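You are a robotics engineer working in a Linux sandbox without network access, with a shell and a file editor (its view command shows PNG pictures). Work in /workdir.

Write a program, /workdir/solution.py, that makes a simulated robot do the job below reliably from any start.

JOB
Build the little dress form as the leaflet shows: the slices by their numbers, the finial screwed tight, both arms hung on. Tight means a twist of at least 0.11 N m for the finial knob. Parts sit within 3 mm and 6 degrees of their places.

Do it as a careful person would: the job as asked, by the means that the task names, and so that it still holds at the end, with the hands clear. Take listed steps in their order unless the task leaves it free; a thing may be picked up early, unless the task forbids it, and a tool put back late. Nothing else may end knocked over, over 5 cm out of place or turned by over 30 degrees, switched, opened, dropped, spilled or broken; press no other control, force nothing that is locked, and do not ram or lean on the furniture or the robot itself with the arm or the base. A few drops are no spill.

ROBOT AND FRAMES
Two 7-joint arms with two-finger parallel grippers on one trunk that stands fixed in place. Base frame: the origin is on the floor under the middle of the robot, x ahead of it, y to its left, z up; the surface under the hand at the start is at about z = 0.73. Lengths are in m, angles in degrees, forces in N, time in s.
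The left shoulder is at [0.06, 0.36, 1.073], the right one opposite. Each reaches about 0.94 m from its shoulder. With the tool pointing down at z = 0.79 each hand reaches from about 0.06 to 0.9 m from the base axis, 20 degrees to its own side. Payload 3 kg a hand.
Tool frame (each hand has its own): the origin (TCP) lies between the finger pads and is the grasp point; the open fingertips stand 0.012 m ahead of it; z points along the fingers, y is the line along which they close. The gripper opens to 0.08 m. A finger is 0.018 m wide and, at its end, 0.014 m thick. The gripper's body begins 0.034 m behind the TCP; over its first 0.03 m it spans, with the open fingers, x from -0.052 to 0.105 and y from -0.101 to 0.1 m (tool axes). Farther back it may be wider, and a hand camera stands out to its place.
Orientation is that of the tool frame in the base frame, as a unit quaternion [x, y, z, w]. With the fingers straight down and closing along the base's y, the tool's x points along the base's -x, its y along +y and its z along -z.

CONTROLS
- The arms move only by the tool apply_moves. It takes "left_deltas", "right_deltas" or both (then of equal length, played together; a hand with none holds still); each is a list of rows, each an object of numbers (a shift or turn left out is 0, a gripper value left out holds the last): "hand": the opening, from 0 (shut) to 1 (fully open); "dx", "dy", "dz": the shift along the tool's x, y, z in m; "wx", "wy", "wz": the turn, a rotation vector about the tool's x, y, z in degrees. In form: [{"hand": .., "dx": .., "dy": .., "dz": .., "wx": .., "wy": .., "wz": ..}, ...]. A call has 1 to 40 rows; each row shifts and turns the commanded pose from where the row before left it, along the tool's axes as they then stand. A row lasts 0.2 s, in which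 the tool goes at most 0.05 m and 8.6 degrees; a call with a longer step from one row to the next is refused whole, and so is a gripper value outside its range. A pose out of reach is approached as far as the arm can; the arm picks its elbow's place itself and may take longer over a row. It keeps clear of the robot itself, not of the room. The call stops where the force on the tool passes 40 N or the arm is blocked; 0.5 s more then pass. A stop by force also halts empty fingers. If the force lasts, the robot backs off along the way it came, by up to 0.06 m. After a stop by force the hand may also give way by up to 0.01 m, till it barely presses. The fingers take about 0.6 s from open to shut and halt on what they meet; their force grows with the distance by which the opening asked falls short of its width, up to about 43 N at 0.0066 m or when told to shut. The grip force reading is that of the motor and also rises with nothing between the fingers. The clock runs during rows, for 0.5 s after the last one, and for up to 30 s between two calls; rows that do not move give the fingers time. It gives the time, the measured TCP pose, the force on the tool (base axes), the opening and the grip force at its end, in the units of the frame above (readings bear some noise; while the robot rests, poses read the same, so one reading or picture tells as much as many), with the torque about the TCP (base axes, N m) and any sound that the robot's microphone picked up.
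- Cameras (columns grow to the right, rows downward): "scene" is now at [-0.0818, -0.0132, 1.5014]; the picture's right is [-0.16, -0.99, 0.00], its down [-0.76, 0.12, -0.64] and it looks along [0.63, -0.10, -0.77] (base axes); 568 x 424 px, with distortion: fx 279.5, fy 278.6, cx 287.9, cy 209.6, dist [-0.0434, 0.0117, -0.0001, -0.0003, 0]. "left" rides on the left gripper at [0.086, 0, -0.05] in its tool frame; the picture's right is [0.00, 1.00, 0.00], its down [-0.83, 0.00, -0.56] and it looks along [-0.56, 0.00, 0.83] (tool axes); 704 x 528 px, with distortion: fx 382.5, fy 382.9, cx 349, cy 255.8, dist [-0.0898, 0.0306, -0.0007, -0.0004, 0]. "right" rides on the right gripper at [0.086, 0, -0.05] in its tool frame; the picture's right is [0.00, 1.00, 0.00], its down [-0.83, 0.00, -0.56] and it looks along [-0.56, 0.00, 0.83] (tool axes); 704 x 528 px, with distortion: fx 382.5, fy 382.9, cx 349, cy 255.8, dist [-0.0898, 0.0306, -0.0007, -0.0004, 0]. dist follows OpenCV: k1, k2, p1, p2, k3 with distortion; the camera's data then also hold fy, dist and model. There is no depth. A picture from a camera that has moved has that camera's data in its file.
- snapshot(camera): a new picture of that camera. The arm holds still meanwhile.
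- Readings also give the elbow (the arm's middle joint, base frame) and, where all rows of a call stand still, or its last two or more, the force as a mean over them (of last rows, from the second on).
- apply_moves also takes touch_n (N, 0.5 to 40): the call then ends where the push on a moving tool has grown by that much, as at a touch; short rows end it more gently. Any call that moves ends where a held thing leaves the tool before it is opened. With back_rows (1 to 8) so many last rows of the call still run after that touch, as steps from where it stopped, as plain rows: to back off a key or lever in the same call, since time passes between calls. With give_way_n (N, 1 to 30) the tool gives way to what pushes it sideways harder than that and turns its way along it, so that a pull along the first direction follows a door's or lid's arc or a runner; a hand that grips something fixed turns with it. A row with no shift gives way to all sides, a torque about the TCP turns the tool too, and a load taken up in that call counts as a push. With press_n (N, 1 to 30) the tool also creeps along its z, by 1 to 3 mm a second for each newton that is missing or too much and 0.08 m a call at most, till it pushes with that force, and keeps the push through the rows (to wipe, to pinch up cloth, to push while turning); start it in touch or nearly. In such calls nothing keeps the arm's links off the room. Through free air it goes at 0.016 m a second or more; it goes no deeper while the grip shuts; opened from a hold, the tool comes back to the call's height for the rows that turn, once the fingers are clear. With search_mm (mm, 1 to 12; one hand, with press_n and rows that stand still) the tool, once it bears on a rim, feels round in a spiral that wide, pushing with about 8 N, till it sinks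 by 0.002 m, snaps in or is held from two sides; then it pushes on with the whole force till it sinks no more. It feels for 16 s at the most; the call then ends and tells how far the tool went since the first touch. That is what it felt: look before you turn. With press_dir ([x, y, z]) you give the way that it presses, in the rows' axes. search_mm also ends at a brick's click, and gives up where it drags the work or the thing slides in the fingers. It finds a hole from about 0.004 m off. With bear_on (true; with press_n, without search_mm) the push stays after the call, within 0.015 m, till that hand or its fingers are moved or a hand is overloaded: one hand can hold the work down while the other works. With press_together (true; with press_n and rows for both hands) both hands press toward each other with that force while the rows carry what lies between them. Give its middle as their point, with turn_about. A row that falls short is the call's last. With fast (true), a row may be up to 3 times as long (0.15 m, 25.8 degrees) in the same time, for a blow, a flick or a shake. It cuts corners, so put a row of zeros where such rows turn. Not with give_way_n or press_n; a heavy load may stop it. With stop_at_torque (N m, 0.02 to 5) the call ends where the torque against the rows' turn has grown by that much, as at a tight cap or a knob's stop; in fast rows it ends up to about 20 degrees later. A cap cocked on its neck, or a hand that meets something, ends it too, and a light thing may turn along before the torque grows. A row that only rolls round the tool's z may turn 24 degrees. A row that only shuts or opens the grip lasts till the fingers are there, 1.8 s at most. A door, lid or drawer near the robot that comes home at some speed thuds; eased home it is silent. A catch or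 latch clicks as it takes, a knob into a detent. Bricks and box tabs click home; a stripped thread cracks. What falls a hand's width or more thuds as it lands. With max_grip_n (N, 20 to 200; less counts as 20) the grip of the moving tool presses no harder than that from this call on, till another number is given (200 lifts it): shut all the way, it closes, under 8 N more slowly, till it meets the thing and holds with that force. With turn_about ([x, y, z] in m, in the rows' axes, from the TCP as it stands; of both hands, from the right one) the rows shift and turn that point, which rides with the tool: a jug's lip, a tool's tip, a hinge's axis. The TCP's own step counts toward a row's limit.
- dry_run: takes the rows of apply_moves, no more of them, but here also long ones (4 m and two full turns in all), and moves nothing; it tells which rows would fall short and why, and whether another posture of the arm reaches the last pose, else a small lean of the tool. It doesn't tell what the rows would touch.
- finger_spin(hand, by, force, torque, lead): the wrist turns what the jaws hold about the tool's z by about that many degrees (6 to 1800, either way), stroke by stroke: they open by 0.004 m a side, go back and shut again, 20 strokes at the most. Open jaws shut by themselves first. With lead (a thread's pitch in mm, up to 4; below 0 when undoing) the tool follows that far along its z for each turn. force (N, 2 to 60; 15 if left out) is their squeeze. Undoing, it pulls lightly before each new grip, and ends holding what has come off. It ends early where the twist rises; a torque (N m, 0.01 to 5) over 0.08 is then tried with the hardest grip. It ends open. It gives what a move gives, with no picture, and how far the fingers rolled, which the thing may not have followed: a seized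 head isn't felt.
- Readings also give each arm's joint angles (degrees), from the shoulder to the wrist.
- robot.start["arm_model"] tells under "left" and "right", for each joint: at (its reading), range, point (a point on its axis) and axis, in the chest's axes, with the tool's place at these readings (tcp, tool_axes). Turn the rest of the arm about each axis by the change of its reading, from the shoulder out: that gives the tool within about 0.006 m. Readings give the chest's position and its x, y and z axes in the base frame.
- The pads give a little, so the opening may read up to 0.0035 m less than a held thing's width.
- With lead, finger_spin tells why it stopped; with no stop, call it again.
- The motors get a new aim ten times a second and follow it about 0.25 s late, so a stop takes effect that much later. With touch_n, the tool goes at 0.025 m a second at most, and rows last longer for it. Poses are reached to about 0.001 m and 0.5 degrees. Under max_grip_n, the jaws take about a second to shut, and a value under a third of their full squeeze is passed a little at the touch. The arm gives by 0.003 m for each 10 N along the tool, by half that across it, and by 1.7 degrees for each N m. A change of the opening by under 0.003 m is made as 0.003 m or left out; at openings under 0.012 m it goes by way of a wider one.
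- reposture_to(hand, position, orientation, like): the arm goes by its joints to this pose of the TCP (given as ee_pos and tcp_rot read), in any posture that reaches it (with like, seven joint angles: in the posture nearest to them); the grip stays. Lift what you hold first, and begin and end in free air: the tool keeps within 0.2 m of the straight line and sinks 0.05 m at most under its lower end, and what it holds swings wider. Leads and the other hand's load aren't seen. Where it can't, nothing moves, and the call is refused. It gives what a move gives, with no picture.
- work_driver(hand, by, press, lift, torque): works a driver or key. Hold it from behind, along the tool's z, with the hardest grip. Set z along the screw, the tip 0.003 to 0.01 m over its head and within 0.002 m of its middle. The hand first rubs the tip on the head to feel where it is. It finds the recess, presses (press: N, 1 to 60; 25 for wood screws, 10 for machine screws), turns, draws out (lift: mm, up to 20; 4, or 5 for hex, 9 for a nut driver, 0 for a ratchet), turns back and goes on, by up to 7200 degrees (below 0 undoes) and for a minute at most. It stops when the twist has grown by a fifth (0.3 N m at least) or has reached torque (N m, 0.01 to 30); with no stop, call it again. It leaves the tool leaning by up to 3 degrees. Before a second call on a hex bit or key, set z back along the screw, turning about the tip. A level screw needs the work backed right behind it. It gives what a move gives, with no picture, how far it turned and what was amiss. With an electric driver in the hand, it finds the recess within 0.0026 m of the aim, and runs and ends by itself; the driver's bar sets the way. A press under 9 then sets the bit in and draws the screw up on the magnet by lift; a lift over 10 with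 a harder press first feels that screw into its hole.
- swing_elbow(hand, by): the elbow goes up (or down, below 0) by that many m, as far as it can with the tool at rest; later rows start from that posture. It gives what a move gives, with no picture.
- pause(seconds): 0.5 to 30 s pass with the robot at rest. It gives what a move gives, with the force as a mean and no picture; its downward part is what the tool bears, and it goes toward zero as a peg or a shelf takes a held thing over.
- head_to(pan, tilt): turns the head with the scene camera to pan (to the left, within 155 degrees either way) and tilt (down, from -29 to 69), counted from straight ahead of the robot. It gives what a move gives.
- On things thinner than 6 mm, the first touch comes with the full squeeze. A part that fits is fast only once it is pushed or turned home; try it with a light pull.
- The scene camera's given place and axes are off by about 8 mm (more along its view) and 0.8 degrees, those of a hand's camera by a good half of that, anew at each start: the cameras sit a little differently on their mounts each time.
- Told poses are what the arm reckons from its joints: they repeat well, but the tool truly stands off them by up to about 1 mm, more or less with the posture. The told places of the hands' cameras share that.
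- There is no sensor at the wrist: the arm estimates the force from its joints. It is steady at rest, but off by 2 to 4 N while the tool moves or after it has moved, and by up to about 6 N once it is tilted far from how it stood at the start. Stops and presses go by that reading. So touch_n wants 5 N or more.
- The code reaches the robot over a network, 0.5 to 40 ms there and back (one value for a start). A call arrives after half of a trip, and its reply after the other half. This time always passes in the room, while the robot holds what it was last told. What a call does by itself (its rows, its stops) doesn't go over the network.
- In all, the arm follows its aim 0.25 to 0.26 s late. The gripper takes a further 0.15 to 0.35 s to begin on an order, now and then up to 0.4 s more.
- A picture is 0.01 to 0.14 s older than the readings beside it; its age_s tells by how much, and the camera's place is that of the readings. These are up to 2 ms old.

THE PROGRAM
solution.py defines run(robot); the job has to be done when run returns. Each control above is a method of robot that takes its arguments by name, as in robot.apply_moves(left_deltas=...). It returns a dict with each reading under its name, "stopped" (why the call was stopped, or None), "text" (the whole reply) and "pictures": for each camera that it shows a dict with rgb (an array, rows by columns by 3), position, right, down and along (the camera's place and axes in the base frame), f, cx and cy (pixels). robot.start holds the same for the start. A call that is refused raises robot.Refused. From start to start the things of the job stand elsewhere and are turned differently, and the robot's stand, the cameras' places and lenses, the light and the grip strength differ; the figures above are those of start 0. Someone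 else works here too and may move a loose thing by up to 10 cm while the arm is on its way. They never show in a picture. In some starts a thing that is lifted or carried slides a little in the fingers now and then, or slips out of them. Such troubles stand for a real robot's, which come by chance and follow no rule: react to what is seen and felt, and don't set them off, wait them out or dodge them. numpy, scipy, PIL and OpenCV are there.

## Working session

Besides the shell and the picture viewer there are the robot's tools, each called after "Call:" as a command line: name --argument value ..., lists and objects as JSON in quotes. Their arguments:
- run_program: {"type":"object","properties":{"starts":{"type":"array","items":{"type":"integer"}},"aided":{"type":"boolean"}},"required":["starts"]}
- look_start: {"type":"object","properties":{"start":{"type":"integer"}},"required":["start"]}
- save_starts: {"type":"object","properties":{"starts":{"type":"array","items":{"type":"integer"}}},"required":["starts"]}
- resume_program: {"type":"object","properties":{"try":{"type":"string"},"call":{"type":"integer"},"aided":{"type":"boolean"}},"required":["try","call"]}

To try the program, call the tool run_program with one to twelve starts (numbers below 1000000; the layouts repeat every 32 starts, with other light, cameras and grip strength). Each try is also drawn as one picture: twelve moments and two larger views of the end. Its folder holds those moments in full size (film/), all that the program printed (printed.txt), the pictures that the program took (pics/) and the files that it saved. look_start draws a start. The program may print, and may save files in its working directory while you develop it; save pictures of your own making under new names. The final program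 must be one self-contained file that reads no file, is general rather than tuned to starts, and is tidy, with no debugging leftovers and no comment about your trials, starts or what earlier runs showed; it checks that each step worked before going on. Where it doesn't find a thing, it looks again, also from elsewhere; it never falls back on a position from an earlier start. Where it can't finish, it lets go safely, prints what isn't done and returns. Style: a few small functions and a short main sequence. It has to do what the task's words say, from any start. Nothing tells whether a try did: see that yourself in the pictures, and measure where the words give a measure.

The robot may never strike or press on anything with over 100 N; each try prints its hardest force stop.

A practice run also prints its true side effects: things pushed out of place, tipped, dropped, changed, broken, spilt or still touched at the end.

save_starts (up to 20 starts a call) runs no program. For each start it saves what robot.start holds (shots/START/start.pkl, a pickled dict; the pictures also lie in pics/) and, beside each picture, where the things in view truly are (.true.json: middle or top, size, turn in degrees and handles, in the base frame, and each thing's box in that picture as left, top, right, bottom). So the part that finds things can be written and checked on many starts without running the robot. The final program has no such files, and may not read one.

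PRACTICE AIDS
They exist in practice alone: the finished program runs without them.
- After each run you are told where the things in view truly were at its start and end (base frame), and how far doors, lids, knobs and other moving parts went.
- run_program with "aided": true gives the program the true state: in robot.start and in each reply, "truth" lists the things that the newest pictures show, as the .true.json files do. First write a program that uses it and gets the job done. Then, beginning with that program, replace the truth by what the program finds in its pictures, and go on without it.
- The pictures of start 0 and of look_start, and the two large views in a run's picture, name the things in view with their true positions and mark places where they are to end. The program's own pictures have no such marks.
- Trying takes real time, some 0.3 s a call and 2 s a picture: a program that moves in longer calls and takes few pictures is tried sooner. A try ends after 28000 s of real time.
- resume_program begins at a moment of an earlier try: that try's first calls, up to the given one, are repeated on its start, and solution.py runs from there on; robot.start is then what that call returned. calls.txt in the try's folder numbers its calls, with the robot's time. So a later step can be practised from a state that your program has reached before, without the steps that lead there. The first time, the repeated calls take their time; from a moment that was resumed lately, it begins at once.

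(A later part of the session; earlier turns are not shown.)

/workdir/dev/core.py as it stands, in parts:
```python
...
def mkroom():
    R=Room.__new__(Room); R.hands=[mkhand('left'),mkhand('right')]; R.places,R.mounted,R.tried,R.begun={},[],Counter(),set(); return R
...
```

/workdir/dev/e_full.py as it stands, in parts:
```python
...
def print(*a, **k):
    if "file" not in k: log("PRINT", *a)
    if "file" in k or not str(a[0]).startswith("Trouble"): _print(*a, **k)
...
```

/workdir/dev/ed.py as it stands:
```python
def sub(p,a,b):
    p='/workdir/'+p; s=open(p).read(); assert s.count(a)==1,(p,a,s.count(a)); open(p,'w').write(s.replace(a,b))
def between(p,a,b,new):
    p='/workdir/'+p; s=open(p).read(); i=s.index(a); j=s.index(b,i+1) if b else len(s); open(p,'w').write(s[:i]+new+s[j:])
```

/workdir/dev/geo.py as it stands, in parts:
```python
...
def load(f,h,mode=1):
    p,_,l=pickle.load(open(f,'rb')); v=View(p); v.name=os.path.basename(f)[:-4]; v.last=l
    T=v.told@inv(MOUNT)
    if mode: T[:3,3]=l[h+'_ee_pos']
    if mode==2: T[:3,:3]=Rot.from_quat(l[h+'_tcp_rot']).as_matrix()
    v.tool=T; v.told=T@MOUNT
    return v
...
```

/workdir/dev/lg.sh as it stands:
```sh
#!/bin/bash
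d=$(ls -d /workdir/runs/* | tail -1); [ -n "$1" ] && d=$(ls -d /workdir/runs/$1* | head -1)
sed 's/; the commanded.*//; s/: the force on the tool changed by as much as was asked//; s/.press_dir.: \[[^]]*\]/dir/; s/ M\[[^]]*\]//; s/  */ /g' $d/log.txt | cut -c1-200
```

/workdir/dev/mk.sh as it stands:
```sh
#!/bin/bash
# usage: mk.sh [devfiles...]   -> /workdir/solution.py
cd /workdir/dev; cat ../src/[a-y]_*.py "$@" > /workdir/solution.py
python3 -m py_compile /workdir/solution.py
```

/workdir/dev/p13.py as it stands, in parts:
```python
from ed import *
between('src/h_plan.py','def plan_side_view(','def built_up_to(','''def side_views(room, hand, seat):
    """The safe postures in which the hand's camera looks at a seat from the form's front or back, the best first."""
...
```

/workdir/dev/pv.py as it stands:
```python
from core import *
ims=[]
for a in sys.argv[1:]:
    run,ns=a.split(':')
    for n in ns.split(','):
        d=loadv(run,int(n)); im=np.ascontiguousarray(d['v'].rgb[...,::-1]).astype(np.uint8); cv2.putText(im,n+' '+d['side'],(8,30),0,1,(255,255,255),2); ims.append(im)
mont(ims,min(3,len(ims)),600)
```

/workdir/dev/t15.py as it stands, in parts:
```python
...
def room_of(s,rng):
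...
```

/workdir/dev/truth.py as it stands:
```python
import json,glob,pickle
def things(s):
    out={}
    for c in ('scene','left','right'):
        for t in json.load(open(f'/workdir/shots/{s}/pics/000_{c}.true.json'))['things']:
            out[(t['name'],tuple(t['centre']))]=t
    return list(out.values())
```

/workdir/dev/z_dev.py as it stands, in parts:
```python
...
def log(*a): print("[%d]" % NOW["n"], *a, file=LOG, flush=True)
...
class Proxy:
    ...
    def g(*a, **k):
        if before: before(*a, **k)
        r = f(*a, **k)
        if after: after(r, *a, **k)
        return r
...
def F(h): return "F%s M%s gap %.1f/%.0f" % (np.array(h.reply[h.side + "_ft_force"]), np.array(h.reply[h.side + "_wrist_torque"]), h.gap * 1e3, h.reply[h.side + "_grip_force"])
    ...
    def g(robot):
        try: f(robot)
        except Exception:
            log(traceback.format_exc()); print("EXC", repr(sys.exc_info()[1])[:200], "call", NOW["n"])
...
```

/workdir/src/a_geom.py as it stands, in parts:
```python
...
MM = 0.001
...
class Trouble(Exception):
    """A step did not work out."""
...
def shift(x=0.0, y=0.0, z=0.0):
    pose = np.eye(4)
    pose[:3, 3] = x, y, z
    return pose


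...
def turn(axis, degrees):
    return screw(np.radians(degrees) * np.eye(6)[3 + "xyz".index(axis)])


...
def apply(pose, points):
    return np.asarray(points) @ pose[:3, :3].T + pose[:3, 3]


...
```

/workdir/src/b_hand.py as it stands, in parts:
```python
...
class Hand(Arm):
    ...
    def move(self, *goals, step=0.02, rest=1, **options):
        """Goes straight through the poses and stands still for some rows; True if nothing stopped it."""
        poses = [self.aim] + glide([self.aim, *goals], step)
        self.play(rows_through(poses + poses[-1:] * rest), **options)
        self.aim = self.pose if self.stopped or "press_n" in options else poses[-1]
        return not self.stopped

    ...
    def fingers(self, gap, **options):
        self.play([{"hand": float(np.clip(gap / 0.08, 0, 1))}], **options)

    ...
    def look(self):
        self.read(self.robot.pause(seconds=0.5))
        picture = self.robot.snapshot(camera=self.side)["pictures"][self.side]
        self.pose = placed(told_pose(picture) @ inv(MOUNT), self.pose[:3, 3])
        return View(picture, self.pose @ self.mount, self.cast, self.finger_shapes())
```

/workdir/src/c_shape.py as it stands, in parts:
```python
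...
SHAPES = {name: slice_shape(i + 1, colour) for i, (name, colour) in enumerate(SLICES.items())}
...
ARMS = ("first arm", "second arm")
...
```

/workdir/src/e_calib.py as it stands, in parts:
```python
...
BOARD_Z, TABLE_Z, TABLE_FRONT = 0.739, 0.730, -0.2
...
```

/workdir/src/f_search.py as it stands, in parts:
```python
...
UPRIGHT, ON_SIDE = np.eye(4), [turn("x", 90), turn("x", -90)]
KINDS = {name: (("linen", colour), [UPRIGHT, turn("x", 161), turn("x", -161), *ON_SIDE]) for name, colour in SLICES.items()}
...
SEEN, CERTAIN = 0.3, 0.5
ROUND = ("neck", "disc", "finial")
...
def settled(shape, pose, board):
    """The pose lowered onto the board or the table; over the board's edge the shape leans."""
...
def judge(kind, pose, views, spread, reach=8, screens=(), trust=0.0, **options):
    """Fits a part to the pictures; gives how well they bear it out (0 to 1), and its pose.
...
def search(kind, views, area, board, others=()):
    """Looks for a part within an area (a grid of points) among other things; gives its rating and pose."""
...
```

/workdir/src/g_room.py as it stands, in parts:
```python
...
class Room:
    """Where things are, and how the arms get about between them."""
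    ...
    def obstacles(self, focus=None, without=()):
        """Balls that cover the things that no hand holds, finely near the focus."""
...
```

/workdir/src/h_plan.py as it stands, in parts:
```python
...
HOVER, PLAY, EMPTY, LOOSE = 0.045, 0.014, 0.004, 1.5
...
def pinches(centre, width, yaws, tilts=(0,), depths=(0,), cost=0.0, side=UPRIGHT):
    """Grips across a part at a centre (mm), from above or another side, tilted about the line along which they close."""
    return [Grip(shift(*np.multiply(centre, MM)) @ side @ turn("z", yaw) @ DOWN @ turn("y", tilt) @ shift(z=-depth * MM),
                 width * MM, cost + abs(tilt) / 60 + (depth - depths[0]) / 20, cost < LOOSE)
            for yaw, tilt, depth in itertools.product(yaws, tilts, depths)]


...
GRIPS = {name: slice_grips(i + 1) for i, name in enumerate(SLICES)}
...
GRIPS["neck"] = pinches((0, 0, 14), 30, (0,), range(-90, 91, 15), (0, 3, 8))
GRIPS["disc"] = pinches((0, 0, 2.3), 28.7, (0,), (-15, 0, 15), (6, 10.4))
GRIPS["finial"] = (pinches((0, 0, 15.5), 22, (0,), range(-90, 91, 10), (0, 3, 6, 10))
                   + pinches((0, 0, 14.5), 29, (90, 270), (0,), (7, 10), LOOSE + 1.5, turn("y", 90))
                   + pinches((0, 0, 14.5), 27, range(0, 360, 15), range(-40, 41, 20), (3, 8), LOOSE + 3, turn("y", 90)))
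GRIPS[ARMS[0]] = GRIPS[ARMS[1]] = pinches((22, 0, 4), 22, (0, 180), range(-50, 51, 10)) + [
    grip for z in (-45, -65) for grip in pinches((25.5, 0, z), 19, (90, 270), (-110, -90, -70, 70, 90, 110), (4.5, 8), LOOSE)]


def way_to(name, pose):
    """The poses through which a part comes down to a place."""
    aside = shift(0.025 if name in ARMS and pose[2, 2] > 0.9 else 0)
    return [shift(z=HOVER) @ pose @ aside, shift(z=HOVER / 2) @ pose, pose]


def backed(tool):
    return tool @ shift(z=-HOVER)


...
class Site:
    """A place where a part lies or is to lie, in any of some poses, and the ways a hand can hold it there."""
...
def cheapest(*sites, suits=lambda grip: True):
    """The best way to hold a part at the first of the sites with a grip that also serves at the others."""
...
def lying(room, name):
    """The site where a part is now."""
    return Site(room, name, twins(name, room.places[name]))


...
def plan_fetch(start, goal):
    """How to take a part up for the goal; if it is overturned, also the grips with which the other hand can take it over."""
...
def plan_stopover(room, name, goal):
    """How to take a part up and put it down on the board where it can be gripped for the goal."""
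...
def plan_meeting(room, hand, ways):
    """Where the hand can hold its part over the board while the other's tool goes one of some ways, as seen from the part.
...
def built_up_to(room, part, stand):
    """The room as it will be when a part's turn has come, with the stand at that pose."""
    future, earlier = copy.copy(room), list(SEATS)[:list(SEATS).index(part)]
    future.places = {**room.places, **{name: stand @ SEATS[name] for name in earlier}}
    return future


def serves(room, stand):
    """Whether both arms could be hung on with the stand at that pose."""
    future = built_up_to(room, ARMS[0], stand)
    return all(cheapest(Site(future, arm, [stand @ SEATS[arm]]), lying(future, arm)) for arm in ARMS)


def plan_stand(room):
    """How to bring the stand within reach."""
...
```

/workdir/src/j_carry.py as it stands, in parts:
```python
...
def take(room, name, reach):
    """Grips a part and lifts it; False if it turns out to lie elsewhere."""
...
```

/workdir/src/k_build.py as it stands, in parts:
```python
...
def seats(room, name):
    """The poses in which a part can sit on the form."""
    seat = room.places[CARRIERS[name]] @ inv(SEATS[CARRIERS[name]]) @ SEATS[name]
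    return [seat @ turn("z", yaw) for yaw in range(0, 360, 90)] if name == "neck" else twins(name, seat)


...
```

View /workdir/dev/m2.png

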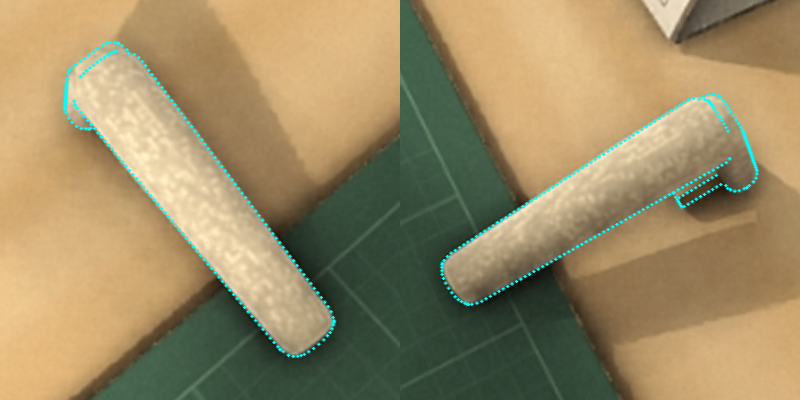

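```bash
cd /workdir/dev; cat > t58.py <<'E'
from t15 import *
def drop(R,n,rest,rng):
    while True:
        xy=rng.uniform((-.19,-.42),(.2,.42))
        P=settled(SHAPES[n],R.board@shift(*xy)@turn('z',rng.uniform(0,360))@rest@shift(*-SHAPES[n].middle),R.board)
        pts=apply(P,SHAPES[n].sparse); ob=R.obstacles(without=[n])
        if (cdist(pts,ob[:,:3])-ob[:,3]).min()>0: return P,xy
def scene(s,rng):
    f='/workdir/dev/scene_%d.pkl'%s
    if not os.path.exists(f):
        R=room_of(s,rng); S=R.places['stand']
        if not serves(R,S): R.places['stand']=plan_stand(R)[1].pose
        pickle.dump((R.places,R.board),open(f,'wb'))
    R=mkroom(); R.places,R.board=pickle.load(open(f,'rb')); R.floor=BOARD_Z
    return R
def attempt(F,n):
    G=Site(F,n,seats(F,n)); r=plan_fetch(lying(F,n),G)
    if r and r[1]:
        h=r[0].hand; h.load=n; h.hold=inv(r[0].grip.pose)
        try: plan_meeting(F,h,[[backed(g.pose),g.pose] for g in r[1]]); return 'hand'
        except Trouble: return 'NOMEET'
        finally: h.load=None
    if r: return 'direct'
    if not cheapest(lying(F,n)): return 'NOGRIP'
    try: plan_stopover(F,n,G); return 'stop'
    except Trouble: return 'NOSTOP'
if __name__=='__main__':
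  N=int(sys.argv[1])
  for n in sys.argv[2:]:
    for k,rest in enumerate(KINDS[n][1]):
        rng=np.random.default_rng(k); c=Counter(); bad=[]; t0=time.time()
        for i in range(N):
            s=(1,4,5,8,9,11,12,14,16,20,25,28)[i%12]; R=scene(s,np.random.default_rng(s)); F=built_up_to(R,n,R.places['stand'])
            P,xy=drop(F,n,rest,rng); F.places[n]=P; r=attempt(F,n); c[r]+=1
            if r.isupper(): bad.append('%s s%d (%.0f,%.0f) ds %.0f x %.2f'%(r,s,*xy*1e3,norm((apply(P,SHAPES[n].middle)-F.places['stand'][:3,3])[:2])*1e3,P[0,3]))
        print(n,rest[2,:3].round(1),dict(c),'%.0fs'%(time.time()-t0),'\n   '+' | '.join(bad),flush=True)
E
(timeout 560 python3 t58.py 24 disc finial neck > o1.txt 2>&1 &); timeout 560 python3 t58.py 24 "second arm" > o2.txt 2>&1; cat o1.txt o2.txt
```

```text
disc [0. 0. 1.] {'direct': 16, 'NOGRIP': 8} 41s 
   NOGRIP s8 (175,265) ds 351 x 0.80 | NOGRIP s9 (144,-392) ds 359 x 0.87 | NOGRIP s14 (193,156) ds 250 x 0.76 | NOGRIP s16 (78,-93) ds 131 x 0.60 | NOGRIP s28 (42,-136) ds 123 x 0.76 | NOGRIP s9 (121,-226) ds 218 x 0.85 | NOGRIP s12 (36,-169) ds 127 x 0.77 | NOGRIP s28 (180,-34) ds 181 x 0.89
finial [-1.   0.   0.2] {'direct': 18, 'NOGRIP': 4, 'stop': 2} 38s 
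   NOGRIP s9 (144,-392) ds 359 x 0.87 | NOGRIP s9 (121,-226) ds 218 x 0.83 | NOGRIP s12 (36,-169) ds 127 x 0.77 | NOGRIP s28 (180,-34) ds 181 x 0.89
finial [0. 0. 1.] {'direct': 21, 'NOGRIP': 3} 20s 
   NOGRIP s4 (180,-158) ds 198 x 0.90 | NOGRIP s9 (117,-259) ds 238 x 0.84 | NOGRIP s28 (159,-65) ds 165 x 0.87
neck [0. 0. 1.] {'direct': 21, 'NOGRIP': 3} 11s 
   NOGRIP s9 (144,-392) ds 359 x 0.87 | NOGRIP s9 (121,-226) ds 218 x 0.85 | NOGRIP s28 (180,-34) ds 186 x 0.89
neck [-1.   0.  -0.1] {'direct': 18, 'NOGRIP': 6} 11s 
   NOGRIP s4 (180,-158) ds 198 x 0.92 | NOGRIP s5 (133,-76) ds 148 x 0.77 | NOGRIP s20 (11,-323) ds 323 x 0.60 | NOGRIP s8 (117,-259) ds 230 x 0.74 | NOGRIP s25 (159,-65) ds 215 x 0.80 | NOGRIP s28 (-180,146) ds 245 x 0.52
second arm [0. 1. 0.] {'hand': 14, 'NOGRIP': 8, 'stop': 2} 74s 
   NOGRIP s4 (-184,263) ds 365 x 0.50 | NOGRIP s8 (175,265) ds 351 x 0.79 | NOGRIP s12 (-142,143) ds 254 x 0.56 | NOGRIP s20 (157,-229) ds 267 x 0.72 | NOGRIP s25 (-157,279) ds 397 x 0.42 | NOGRIP s4 (121,-226) ds 212 x 0.84 | NOGRIP s16 (180,-34) ds 174 x 0.66 | NOGRIP s28 (172,393) ds 447 x 0.88
second arm [ 0. -1.  0.] {'hand': 11, 'NOGRIP': 12, 'stop': 1} 44s 
   NOGRIP s4 (180,-158) ds 200 x 0.90 | NOGRIP s5 (133,-76) ds 148 x 0.78 | NOGRIP s8 (-179,213) ds 330 x 0.47 | NOGRIP s14 (-81,-12) ds 129 x 0.48 | NOGRIP s16 (185,189) ds 235 x 0.73 | NOGRIP s28 (113,95) ds 161 x 0.83 | NOGRIP s1 (-175,24) ds 247 x 0.26 | NOGRIP s9 (117,-259) ds 238 x 0.87 | NOGRIP s12 (146,316) ds 469 x 0.88 | NOGRIP s14 (-83,-414) ds 390 x 0.53 | NOGRIP s25 (186,-294) ds 305 x 0.83 | NOGRIP s28 (159,-65) ds 165 x 0.90
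second arm [1.  0.  0.3] {'direct': 16, 'stop': 4, 'NOGRIP': 4} 6s 
   NOGRIP s20 (141,121) ds 171 x 0.75 | NOGRIP s9 (109,-78) ds 159 x 0.82 | NOGRIP s14 (-151,-42) ds 195 x 0.46 | NOGRIP s20 (-75,359) ds 371 x 0.49
```

```bash
cd /workdir/dev; cat > p22.py <<'E'
from ed import *
F='src/h_plan.py'
sub(F,'''GRIPS["disc"] = pinches((0, 0, 2.3), 28.7, (0,), (-15, 0, 15), (6, 10.4))
''','''GRIPS["disc"] = (pinches((0, 0, 2.3), 28.7, (0,), (-15, 0, 15), (6, 10.4))
                 + pinches((0, 0, 15.8), 28.7, (0,), (-20, 20, 30, 40), cost=LOOSE))
''')
between(F,'GRIPS[ARMS[0]] = GRIPS','def way_to','''GRIPS[ARMS[0]] = GRIPS[ARMS[1]] = pinches((22, 0, 4), 22, (0, 180), range(-50, 51, 10)) + [
    grip for roll, z in itertools.product(range(0, 360, 10), (-25, -45, -70))
    for grip in pinches((25.5, 0, z), 21.5 + z / 17, (0, 180), range(-20, 41, 20), (4.5, 8, 11), LOOSE, turn("z", roll) @ turn("y", 90))
] + [grip for side in ON_SIDE for grip in pinches((0, 0, -2.5), 27, (0, 180), range(-20, 41, 20), (6, 9), LOOSE + 1, side)]


''')
sub('dev/t58.py','''        xy=rng.uniform((-.19,-.42),(.2,.42))
''','''        a,b=(apply(inv(R.board),p)[:2] for p in (apply(R.places[n],SHAPES[n].middle),R.places['stand'][:3,3]))
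        xy=a+(b-a)*rng.uniform()+rng.normal(0,.05 if n in ROUND else .03,2)
        if xy[0]<-.2: continue
''')
E
python3 p22.py
(timeout 570 python3 t58.py 48 disc finial neck > o1.txt 2>&1 &); timeout 570 python3 t58.py 24 "second arm" > o2.txt 2>&1; cat o1.txt o2.txt
```

```text
disc [0. 0. 1.] {'direct': 30, 'stop': 18} 42s 
   
finial [-1.   0.   0.2] {'direct': 35, 'stop': 12, 'NOGRIP': 1} 174s 
   NOGRIP s20 (69,-68) ds 83 x 0.64
finial [0. 0. 1.] {'direct': 46, 'NOGRIP': 2} 117s 
   NOGRIP s20 (158,-17) ds 139 x 0.73 | NOGRIP s12 (50,-106) ds 120 x 0.78
second arm [0. 1. 0.] {'hand': 13, 'stop': 9, 'NOGRIP': 2} 130s 
   NOGRIP s11 (143,-147) ds 133 x 0.60 | NOGRIP s20 (83,-107) ds 125 x 0.62
second arm [ 0. -1.  0.] {'stop': 10, 'NOMEET': 2, 'hand': 12} 180s 
   NOMEET s4 (67,-203) ds 171 x 0.81 | NOMEET s20 (42,-271) ds 272 x 0.58
second arm [1.  0.  0.3] {'direct': 12, 'NOGRIP': 3, 'hand': 2, 'stop': 7} 56s 
   NOGRIP s4 (62,-275) ds 241 x 0.76 | NOGRIP s12 (-38,-195) ds 100 x 0.73 | NOGRIP s14 (78,-285) ds 242 x 0.67
```

```bash
cd /workdir/dev; cat o1.txt | tail -4; (timeout 570 python3 t58.py 16 hip neck > o1.txt 2>&1 &); timeout 570 python3 t58.py 16 shoulder rib > o2.txt 2>&1; cat o1.txt o2.txt
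```

```text
finial [0. 0. 1.] {'direct': 46, 'NOGRIP': 2} 117s 
   NOGRIP s20 (158,-17) ds 139 x 0.73 | NOGRIP s12 (50,-106) ds 120 x 0.78
neck [0. 0. 1.] {'direct': 46, 'NOGRIP': 2} 44s 
   NOGRIP s4 (111,-34) ds 87 x 0.83 | NOGRIP s12 (47,-117) ds 119 x 0.78
hip [0. 0. 1.] {'direct': 15, 'stop': 1} 7s 
   
hip [ 0.   0.3 -0.9] {'hand': 14, 'NOGRIP': 2} 61s 
   NOGRIP s5 (-19,153) ds 139 x 0.61 | NOGRIP s5 (-36,158) ds 149 x 0.59
hip [ 0.  -0.3 -0.9] {'hand': 15, 'NOGRIP': 1} 74s 
   NOGRIP s14 (-23,263) ds 316 x 0.54
hip [0. 1. 0.] {'NOGRIP': 6, 'stop': 10} 20s 
   NOGRIP s1 (-180,301) ds 405 x 0.24 | NOGRIP s4 (93,74) ds 132 x 0.81 | NOGRIP s5 (-70,204) ds 205 x 0.56 | NOGRIP s11 (-53,396) ds 444 x 0.39 | NOGRIP s25 (-90,39) ds 147 x 0.53 | NOGRIP s5 (-121,421) ds 425 x 0.51
hip [ 0. -1.  0.] {'stop': 7, 'NOGRIP': 9} 15s 
   NOGRIP s4 (6,70) ds 109 x 0.72 | NOGRIP s5 (-44,162) ds 156 x 0.58 | NOGRIP s14 (-54,184) ds 251 x 0.50 | NOGRIP s25 (-125,343) ds 452 x 0.49 | NOGRIP s28 (24,79) ds 101 x 0.73 | NOGRIP s1 (-100,318) ds 371 x 0.32 | NOGRIP s4 (-89,184) ds 248 x 0.62 | NOGRIP s5 (-34,121) ds 114 x 0.58 | NOGRIP s8 (-17,40) ds 98 x 0.61
neck [0. 0. 1.] {'direct': 15, 'NOGRIP': 1} 9s 
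   NOGRIP s4 (111,-34) ds 87 x 0.83
neck [-1.   0.  -0.1] {'direct': 9, 'NOGRIP': 7} 7s 
   NOGRIP s5 (-92,33) ds 113 x 0.55 | NOGRIP s9 (-48,48) ds 138 x 0.66 | NOGRIP s11 (-8,-35) ds 105 x 0.42 | NOGRIP s16 (134,26) ds 115 x 0.66 | NOGRIP s1 (-84,463) ds 498 x 0.32 | NOGRIP s4 (90,92) ds 145 x 0.80 | NOGRIP s5 (-63,12) ds 83 x 0.54
shoulder [0. 0. 1.] {'direct': 16} 3s 
   
shoulder [ 0.   0.3 -0.9] {'hand': 14, 'stop': 2} 166s 
   
shoulder [ 0.  -0.3 -0.9] {'hand': 15, 'stop': 1} 128s 
   
shoulder [0. 1. 0.] {'NOGRIP': 6, 'stop': 10} 14s 
   NOGRIP s1 (-35,-171) ds 191 x 0.39 | NOGRIP s4 (-139,-208) ds 235 x 0.57 | NOGRIP s8 (-97,-200) ds 190 x 0.51 | NOGRIP s9 (-127,-259) ds 186 x 0.60 | NOGRIP s28 (-100,-341) ds 336 x 0.63 | NOGRIP s8 (-148,-194) ds 222 x 0.48
shoulder [ 0. -1.  0.] {'stop': 9, 'NOGRIP': 7} 11s 
   NOGRIP s5 (-45,-86) ds 124 x 0.59 | NOGRIP s8 (-118,-189) ds 196 x 0.50 | NOGRIP s9 (-181,-276) ds 227 x 0.53 | NOGRIP s12 (-104,-277) ds 181 x 0.62 | NOGRIP s25 (-72,-309) ds 207 x 0.55 | NOGRIP s28 (-138,-379) ds 384 x 0.58 | NOGRIP s5 (-103,-210) ds 261 x 0.52
rib [0. 0. 1.] {'direct': 15, 'stop': 1} 3s 
   
rib [ 0.   0.3 -0.9] {'NOGRIP': 1, 'hand': 15} 63s 
   NOGRIP s1 (136,223) ds 243 x 0.56
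rib [ 0.  -0.3 -0.9] {'hand': 15, 'NOGRIP': 1} 78s 
   NOGRIP s4 (53,88) ds 129 x 0.77
rib [0. 1. 0.] {'stop': 10, 'NOGRIP': 6} 15s 
   NOGRIP s5 (70,233) ds 219 x 0.70 | NOGRIP s9 (88,422) ds 530 x 0.80 | NOGRIP s11 (117,77) ds 102 x 0.56 | NOGRIP s16 (27,159) ds 136 x 0.56 | NOGRIP s5 (90,156) ds 153 x 0.73 | NOGRIP s8 (-7,378) ds 429 x 0.63
rib [ 0. -1.  0.] {'NOGRIP': 10, 'stop': 6} 12s 
   NOGRIP s1 (56,215) ds 227 x 0.47 | NOGRIP s4 (18,63) ds 101 x 0.74 | NOGRIP s5 (120,249) ds 250 x 0.75 | NOGRIP s8 (54,144) ds 196 x 0.69 | NOGRIP s9 (-68,77) ds 168 x 0.66 | NOGRIP s11 (197,327) ds 364 x 0.62 | NOGRIP s12 (54,309) ds 427 x 0.78 | NOGRIP s20 (57,122) ds 128 x 0.63 | NOGRIP s1 (35,63) ds 82 x 0.45 | NOGRIP s8 (69,48) ds 109 x 0.68
```

```bash
cd /workdir/dev; cat > e9.py <<'E'

@guarded
def run(robot):
    robot = Proxy(robot); room = NOW["room"] = Room(robot); NOW["n"] = 1000
    h = room.hands[0]
    h.look()
    h.fingers(0, max_grip_n=30); h.look()
    top = h.aim
    h.move(shift(z=-0.02) @ top); h.look()
    h.move(shift(z=-0.0395) @ top, step=0.002, touch_n=6)
    h.fingers(0.05); h.look()
    h.move(shift(z=-0.045) @ top, step=0.002, touch_n=6)
    h.fingers(0.058)
    h.move(top); h.look()
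E
./mk.sh z_dev.py e9.py
```

```text
(no output)
```

Call:
resume_program --try "039_start6" --call 193 --aided true

```text
start 6: the program ran to its end; ended at 319 s after 17 calls; force stops 0; side effects: none; picture: runs/040_start6/film.png
truly, at the start (base frame, m): dress form stand middle [0.593, 0.116, 0.78], turned -95.0 degrees; hem slice middle [0.626, -0.034, 0.753], turned -65.0 degrees; hip slice middle [0.488, 0.511, 0.753], turned 96.0 degrees; belly slice middle [0.543, -0.224, 0.753], turned 99.0 degrees; waist slice middle [0.709, 0.295, 0.753], turned 13.0 degrees; midriff slice middle [0.437, -0.169, 0.753], turned -177.0 degrees; rib slice middle [0.744, 0.464, 0.753], turned -85.0 degrees; bust slice middle [0.601, 0.34, 0.753], turned 102.0 degrees; shoulder slice middle [0.447, -0.286, 0.754], turned -118.0 degrees; form neck middle [0.581, 0.433, 0.759], turned 53.0 degrees; neck disc middle [0.456, 0.103, 0.749], turned -91.0 degrees; form arm middle [0.661, -0.307, 0.797], turned -91.0 degrees; form arm middle [0.663, -0.207, 0.797], turned 89.0 degrees; finial knob middle [0.707, 0.163, 0.75], turned 102.0 degrees; green work board middle [0.571, 0.1, 0.782], turned -91.0 degrees
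truly, at the end (base frame, m): dress form stand middle [0.478, -0.026, 0.78], turned -95.0 degrees; hem slice middle [0.48, -0.027, 0.828], turned -95.0 degrees; hip slice middle [0.48, -0.027, 0.848], turned -93.0 degrees; belly slice middle [0.479, -0.027, 0.868], turned -92.0 degrees; waist slice middle [0.477, -0.028, 0.888], turned -91.0 degrees; midriff slice middle [0.437, -0.169, 0.753], turned -177.0 degrees; rib slice middle [0.744, 0.464, 0.753], turned -85.0 degrees; bust slice middle [0.601, 0.34, 0.753], turned 102.0 degrees; shoulder slice middle [0.447, -0.286, 0.754], turned -118.0 degrees; form neck middle [0.581, 0.433, 0.759], turned 53.0 degrees; neck disc middle [0.456, 0.103, 0.749], turned -91.0 degrees; form arm middle [0.661, -0.306, 0.797], turned -91.0 degrees; form arm middle [0.663, -0.208, 0.797], turned 89.0 degrees; finial knob middle [0.706, 0.163, 0.75], turned -168.0 degrees; green work board middle [0.571, 0.1, 0.782], turned -91.0 degrees
```

```bash
cd /workdir/dev; ./lg.sh 040; python3 pv.py 040_start6:$(ls ../runs/040_start6/v | sed 's/.pkl//' | sort -n | paste -sd,)
```

```text
[1003] fingers 0 {'max_grip_n': 30} F[-0.8 0.2 -1.8] gap 43.5/27
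[1006] move l {} err [-0.8 -0.3 -0.1 0. -0. -0. ] F[-0.4 -0.5 0.3] gap 43.5/27
[1009] move l {'touch_n': 6} err [-0.6 -0.7 1.8 0. -0. -0. ] F[-0.8 -0.2 4.1] gap 43.5/27
[1010] fingers 50 {} F[-0.6 0. 0.2] gap 50.4/0
[1013] move l {'touch_n': 6} err [-0.2 -0.8 1. -0.08 0.08 -0. ] F[-0.2 0.4 0.8] gap 50.4/0
[1014] fingers 58 {} F[-0.1 0.5 0.8] gap 58.5/0
[1015] move l {} err [-0.2 -0.8 1. -0.08 -0.08 0. ] F[ 0. -0.4 -1.8] gap 58.5/0
```

View /workdir/dev/m.png

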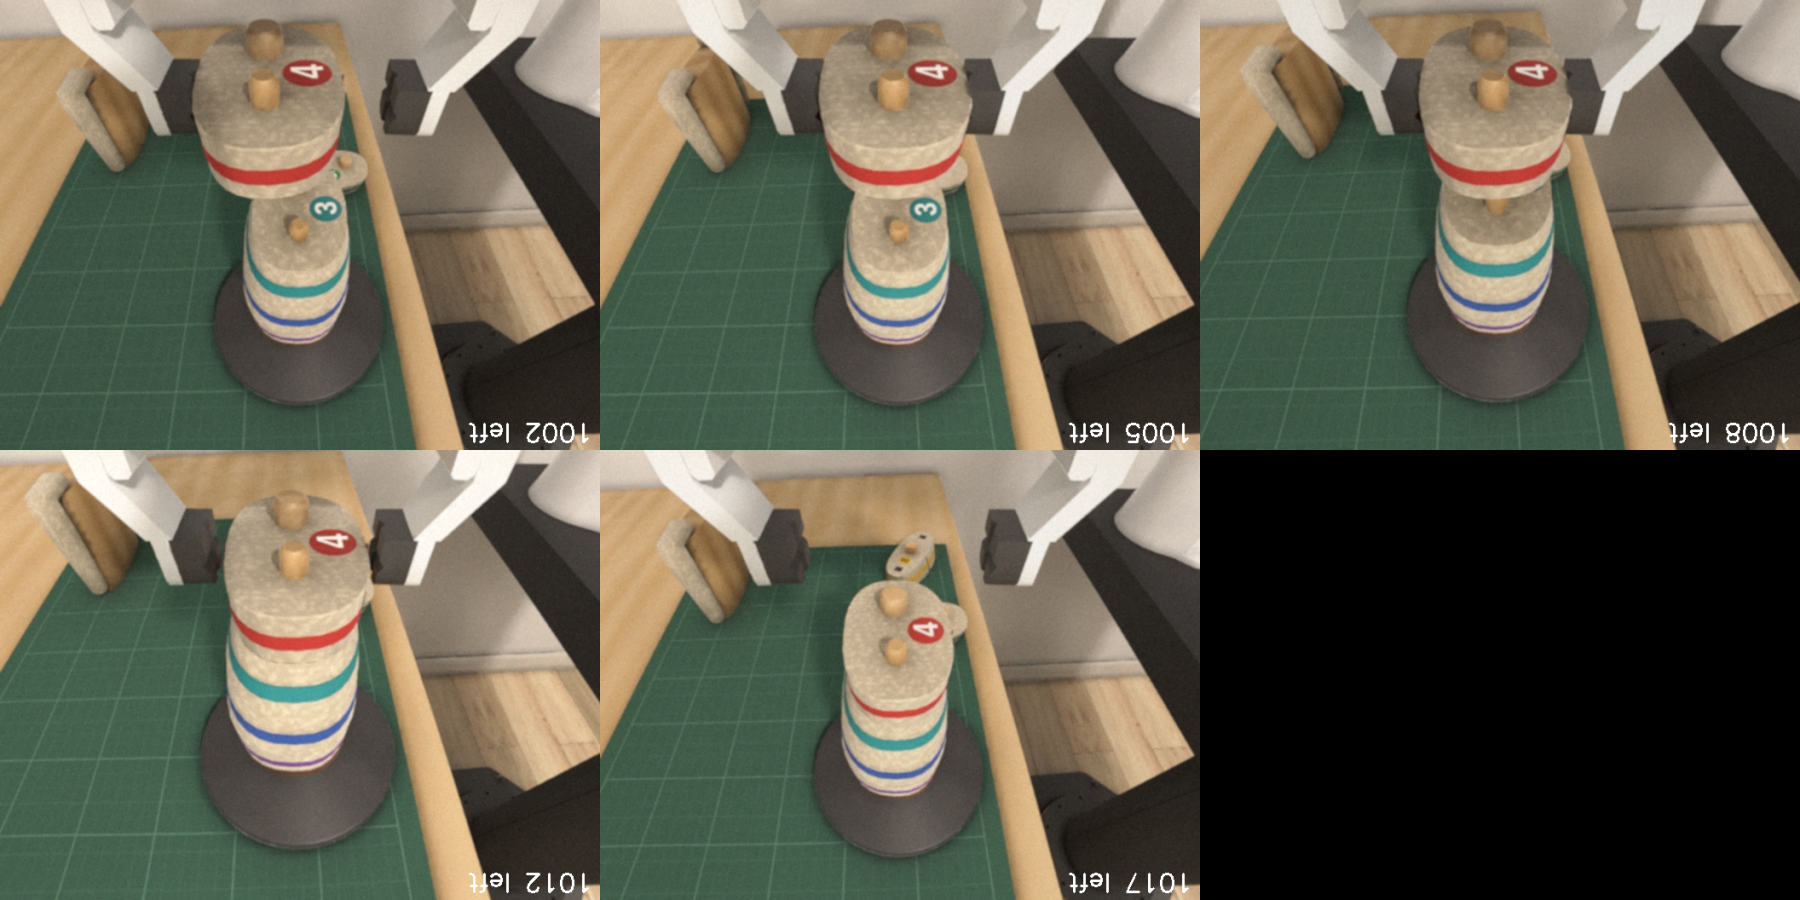

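```bash
cd /workdir/dev; cat > p23.py <<'E'
from ed import *
F='src/j_carry.py'
between(F,'def release(','def put_down','''def clings(hand):
    """Whether the part that was let go has stayed on a finger."""
    view, play = hand.look(), (hand.gap - hand.grip.width) / 2
    return any(judge(hand.load, hand.pose @ shift(y=y) @ hand.hold, [view], (2, 2, 2, 3, 3, 3), 10)[0] >= SEEN for y in (-play, play))


def release(room, hand, way):
    """Lets go of the part where it is, and draws back along the way."""
    room.places[hand.load] = hand.pose @ hand.hold
    hand.fingers(min(hand.grip.width, hand.gap + 6 * MM) + PLAY)
    hand.move(*way, step=0.01)
    if clings(hand):
        raise Trouble("the %s clings to a finger" % hand.load)
    hand.load = None
    hand.fingers(0.08)


''')
E
python3 p23.py; cat > t59.py <<'E'
import re,glob,numpy as np
np.set_printoptions(suppress=True,precision=1,linewidth=200)
S=['stand','hem','hip','belly','waist','midriff','rib','bust','shoulder']
import sys
for d in sorted(sum((glob.glob('/workdir/runs/%s*'%a) for a in sys.argv[1:]),[])):
    last={}; take=None; mv=None
    for l in open(d+'/log.txt'):
        m=re.search(r'TAKE (\w+) (\w+) (w\d+) tilt (\S+)',l)
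        if m: take=m.groups()
        m=re.search(r'(judge|refit) (\w+) (\d\.\d\d).* T \[(.*?)\] yaw (\S+)',l)
        if m: last[m[2]]=(float(m[3]),np.array(m[4].split(),float),float(m[5]))
        m=re.search(r'HEIGHT \[(.*)\]',l)
        if m and take[0] in S[1:]:
            a,b=last[take[0]],last[S[S.index(take[0])-1]]
            e=(a[1]-b[1])[:2]
            print(d[-11:],*take,'r %.2f %.2f'%(a[0],b[0]),'held',a[1][:2],'car',b[1][:2],'rel %.1f'%np.hypot(*e),'yaw %.1f %.1f'%(a[2],b[2]),'H',m[1].split()[-1])
E
python3 t59.py 037 039 > o1.txt; wc -l o1.txt; awk '{for(i=1;i<=NF;i++) if($i=="rel") print $(i+1)}' o1.txt | sort -n | uniq -c | tr '\n' ' '; awk '{for(i=1;i<=NF;i++) if($i=="rel" && ($(i+1)>=1.1 || $NF>1 || $(i+4)>1.2|| $(i+4)<-1.2)) print}' o1.txt
```

```text
82 o1.txt
      2 0.0       7 0.1       4 0.2       5 0.3       8 0.4       6 0.5      10 0.6       7 0.7       6 0.8       7 0.9       2 1.0       6 1.1       4 1.2       3 1.3       1 1.4       3 1.7       1 1.8 037_start10 hem right w38 -0 r 0.68 0.61 held [-0.6  0.4] car [ 0.9 -0.3] rel 1.7 yaw 0.2 0.4 H -0.2
037_start10 midriff left w38 -1 r 0.63 0.64 held [0.5 0.6] car [-0.1  0.2] rel 0.7 yaw -0.1 -0.4 H 2.3
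037_start10 bust left w38 -1 r 0.64 0.72 held [-0.4  0.6] car [ 0.4 -0.4] rel 1.3 yaw -0.2 -0.1 H -0.1
/037_start2 shoulder right w12 -0 r 0.44 0.61 held [-0.3  0.1] car [ 0.4 -1.4] rel 1.7 yaw -0.3 -1.5 H 0.1
037_start25 waist left w44 -3 r 0.50 0.57 held [ 0.4 -0.8] car [-0.7 -0.4] rel 1.2 yaw -0.0 -0.2 H -0.3
037_start25 shoulder left w12 -0 r 0.49 0.65 held [ 0.2 -0.4] car [-1.5 -0.5] rel 1.7 yaw -0.6 -2.6 H -0.1
/037_start3 hip left w38 -0 r 0.71 0.75 held [-0.7 -0.2] car [0.2 0.6] rel 1.2 yaw -0.2 -0.1 H -0.8
/037_start3 belly right w52 -0 r 0.61 0.70 held [ 0.  -0.4] car [0.9 0.2] rel 1.1 yaw -0.8 0.0 H -0.1
/037_start3 midriff left w38 -1 r 0.72 0.59 held [ 1.  -1.1] car [0.5 0. ] rel 1.2 yaw -0.5 0.4 H 0.1
/037_start3 shoulder left w12 0 r 0.42 0.73 held [-0.1 -0.9] car [-0.3 -0.5] rel 0.4 yaw -0.5 1.5 H -0.3
/037_start6 hem left w38 0 r 0.63 0.62 held [-0.7 -0.2] car [-0.4  0.3] rel 0.6 yaw -0.2 1.7 H -0.1
/037_start6 belly right w38 0 r 0.51 0.65 held [-0.5  0.4] car [0.3 0.2] rel 0.8 yaw 0.3 0.1 H 1.1
/037_start6 rib left w38 -1 r 0.61 0.37 held [1.2 0.6] car [-0.1  0.2] rel 1.4 yaw 0.5 0.4 H -0.4
039_start11 rib left w38 -0 r 0.59 0.62 held [0.4 0.6] car [1.1 0.8] rel 0.7 yaw -0.0 -0.2 H 6.6
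039_start11 shoulder left w12 -0 r 0.48 0.62 held [0.3 0.9] car [1.5 0.9] rel 1.2 yaw 0.1 1.0 H 0.2
039_start12 hem right w38 0 r 0.66 0.71 held [0.1 0.3] car [0.4 0.3] rel 0.3 yaw 0.2 0.2 H 1.8
039_start12 waist left w38 -0 r 0.67 0.55 held [-0.1 -0.6] car [-0.8  0.3] rel 1.1 yaw -0.8 0.1 H 1.5
039_start12 shoulder right w12 -0 r 0.32 0.62 held [-0.4 -0.1] car [0.4 0.4] rel 0.9 yaw -0.4 -1.4 H -0.4
039_start14 hip right w38 0 r 0.68 0.78 held [0.2 0.2] car [-0.9  0.4] rel 1.1 yaw -0.3 -0.1 H -0.8
039_start14 midriff left w38 -0 r 0.60 0.59 held [ 1.1 -0.3] car [0.3 0.4] rel 1.1 yaw 0.2 -0.3 H -0.
039_start14 shoulder right w12 0 r 0.47 0.56 held [-0.5 -0.1] car [-0.8 -1.4] rel 1.3 yaw 0.2 2.0 H 5.4
039_start14 shoulder left w12 0 r 0.59 0.73 held [ 0.4 -0. ] car [0.9 1. ] rel 1.1 yaw -0.3 0.5 H -0.4
/039_start5 hip left w38 -0 r 0.69 0.80 held [-0.5 -0.9] car [ 0.4 -0. ] rel 1.3 yaw -0.4 -0.1 H 0.
/039_start5 shoulder right w12 -0 r 0.51 0.54 held [0.  0.5] car [-0.1 -0.6] rel 1.1 yaw 0.5 -1.7 H -0.4
/039_start6 hem left w38 0 r 0.65 0.62 held [ 0.  -0.7] car [ 0.3 -0.6] rel 0.3 yaw 0.6 1.4 H 0.6
/039_start6 hip left w38 0 r 0.48 0.77 held [-0.6 -0.7] car [1.  0.2] rel 1.8 yaw 0.2 0.3 H -0.1
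/039_start6 waist left w44 -0 r 0.55 0.60 held [0.5 0.2] car [ 0.6 -0.5] rel 0.7 yaw -0.4 -0.4 H 2.5
```

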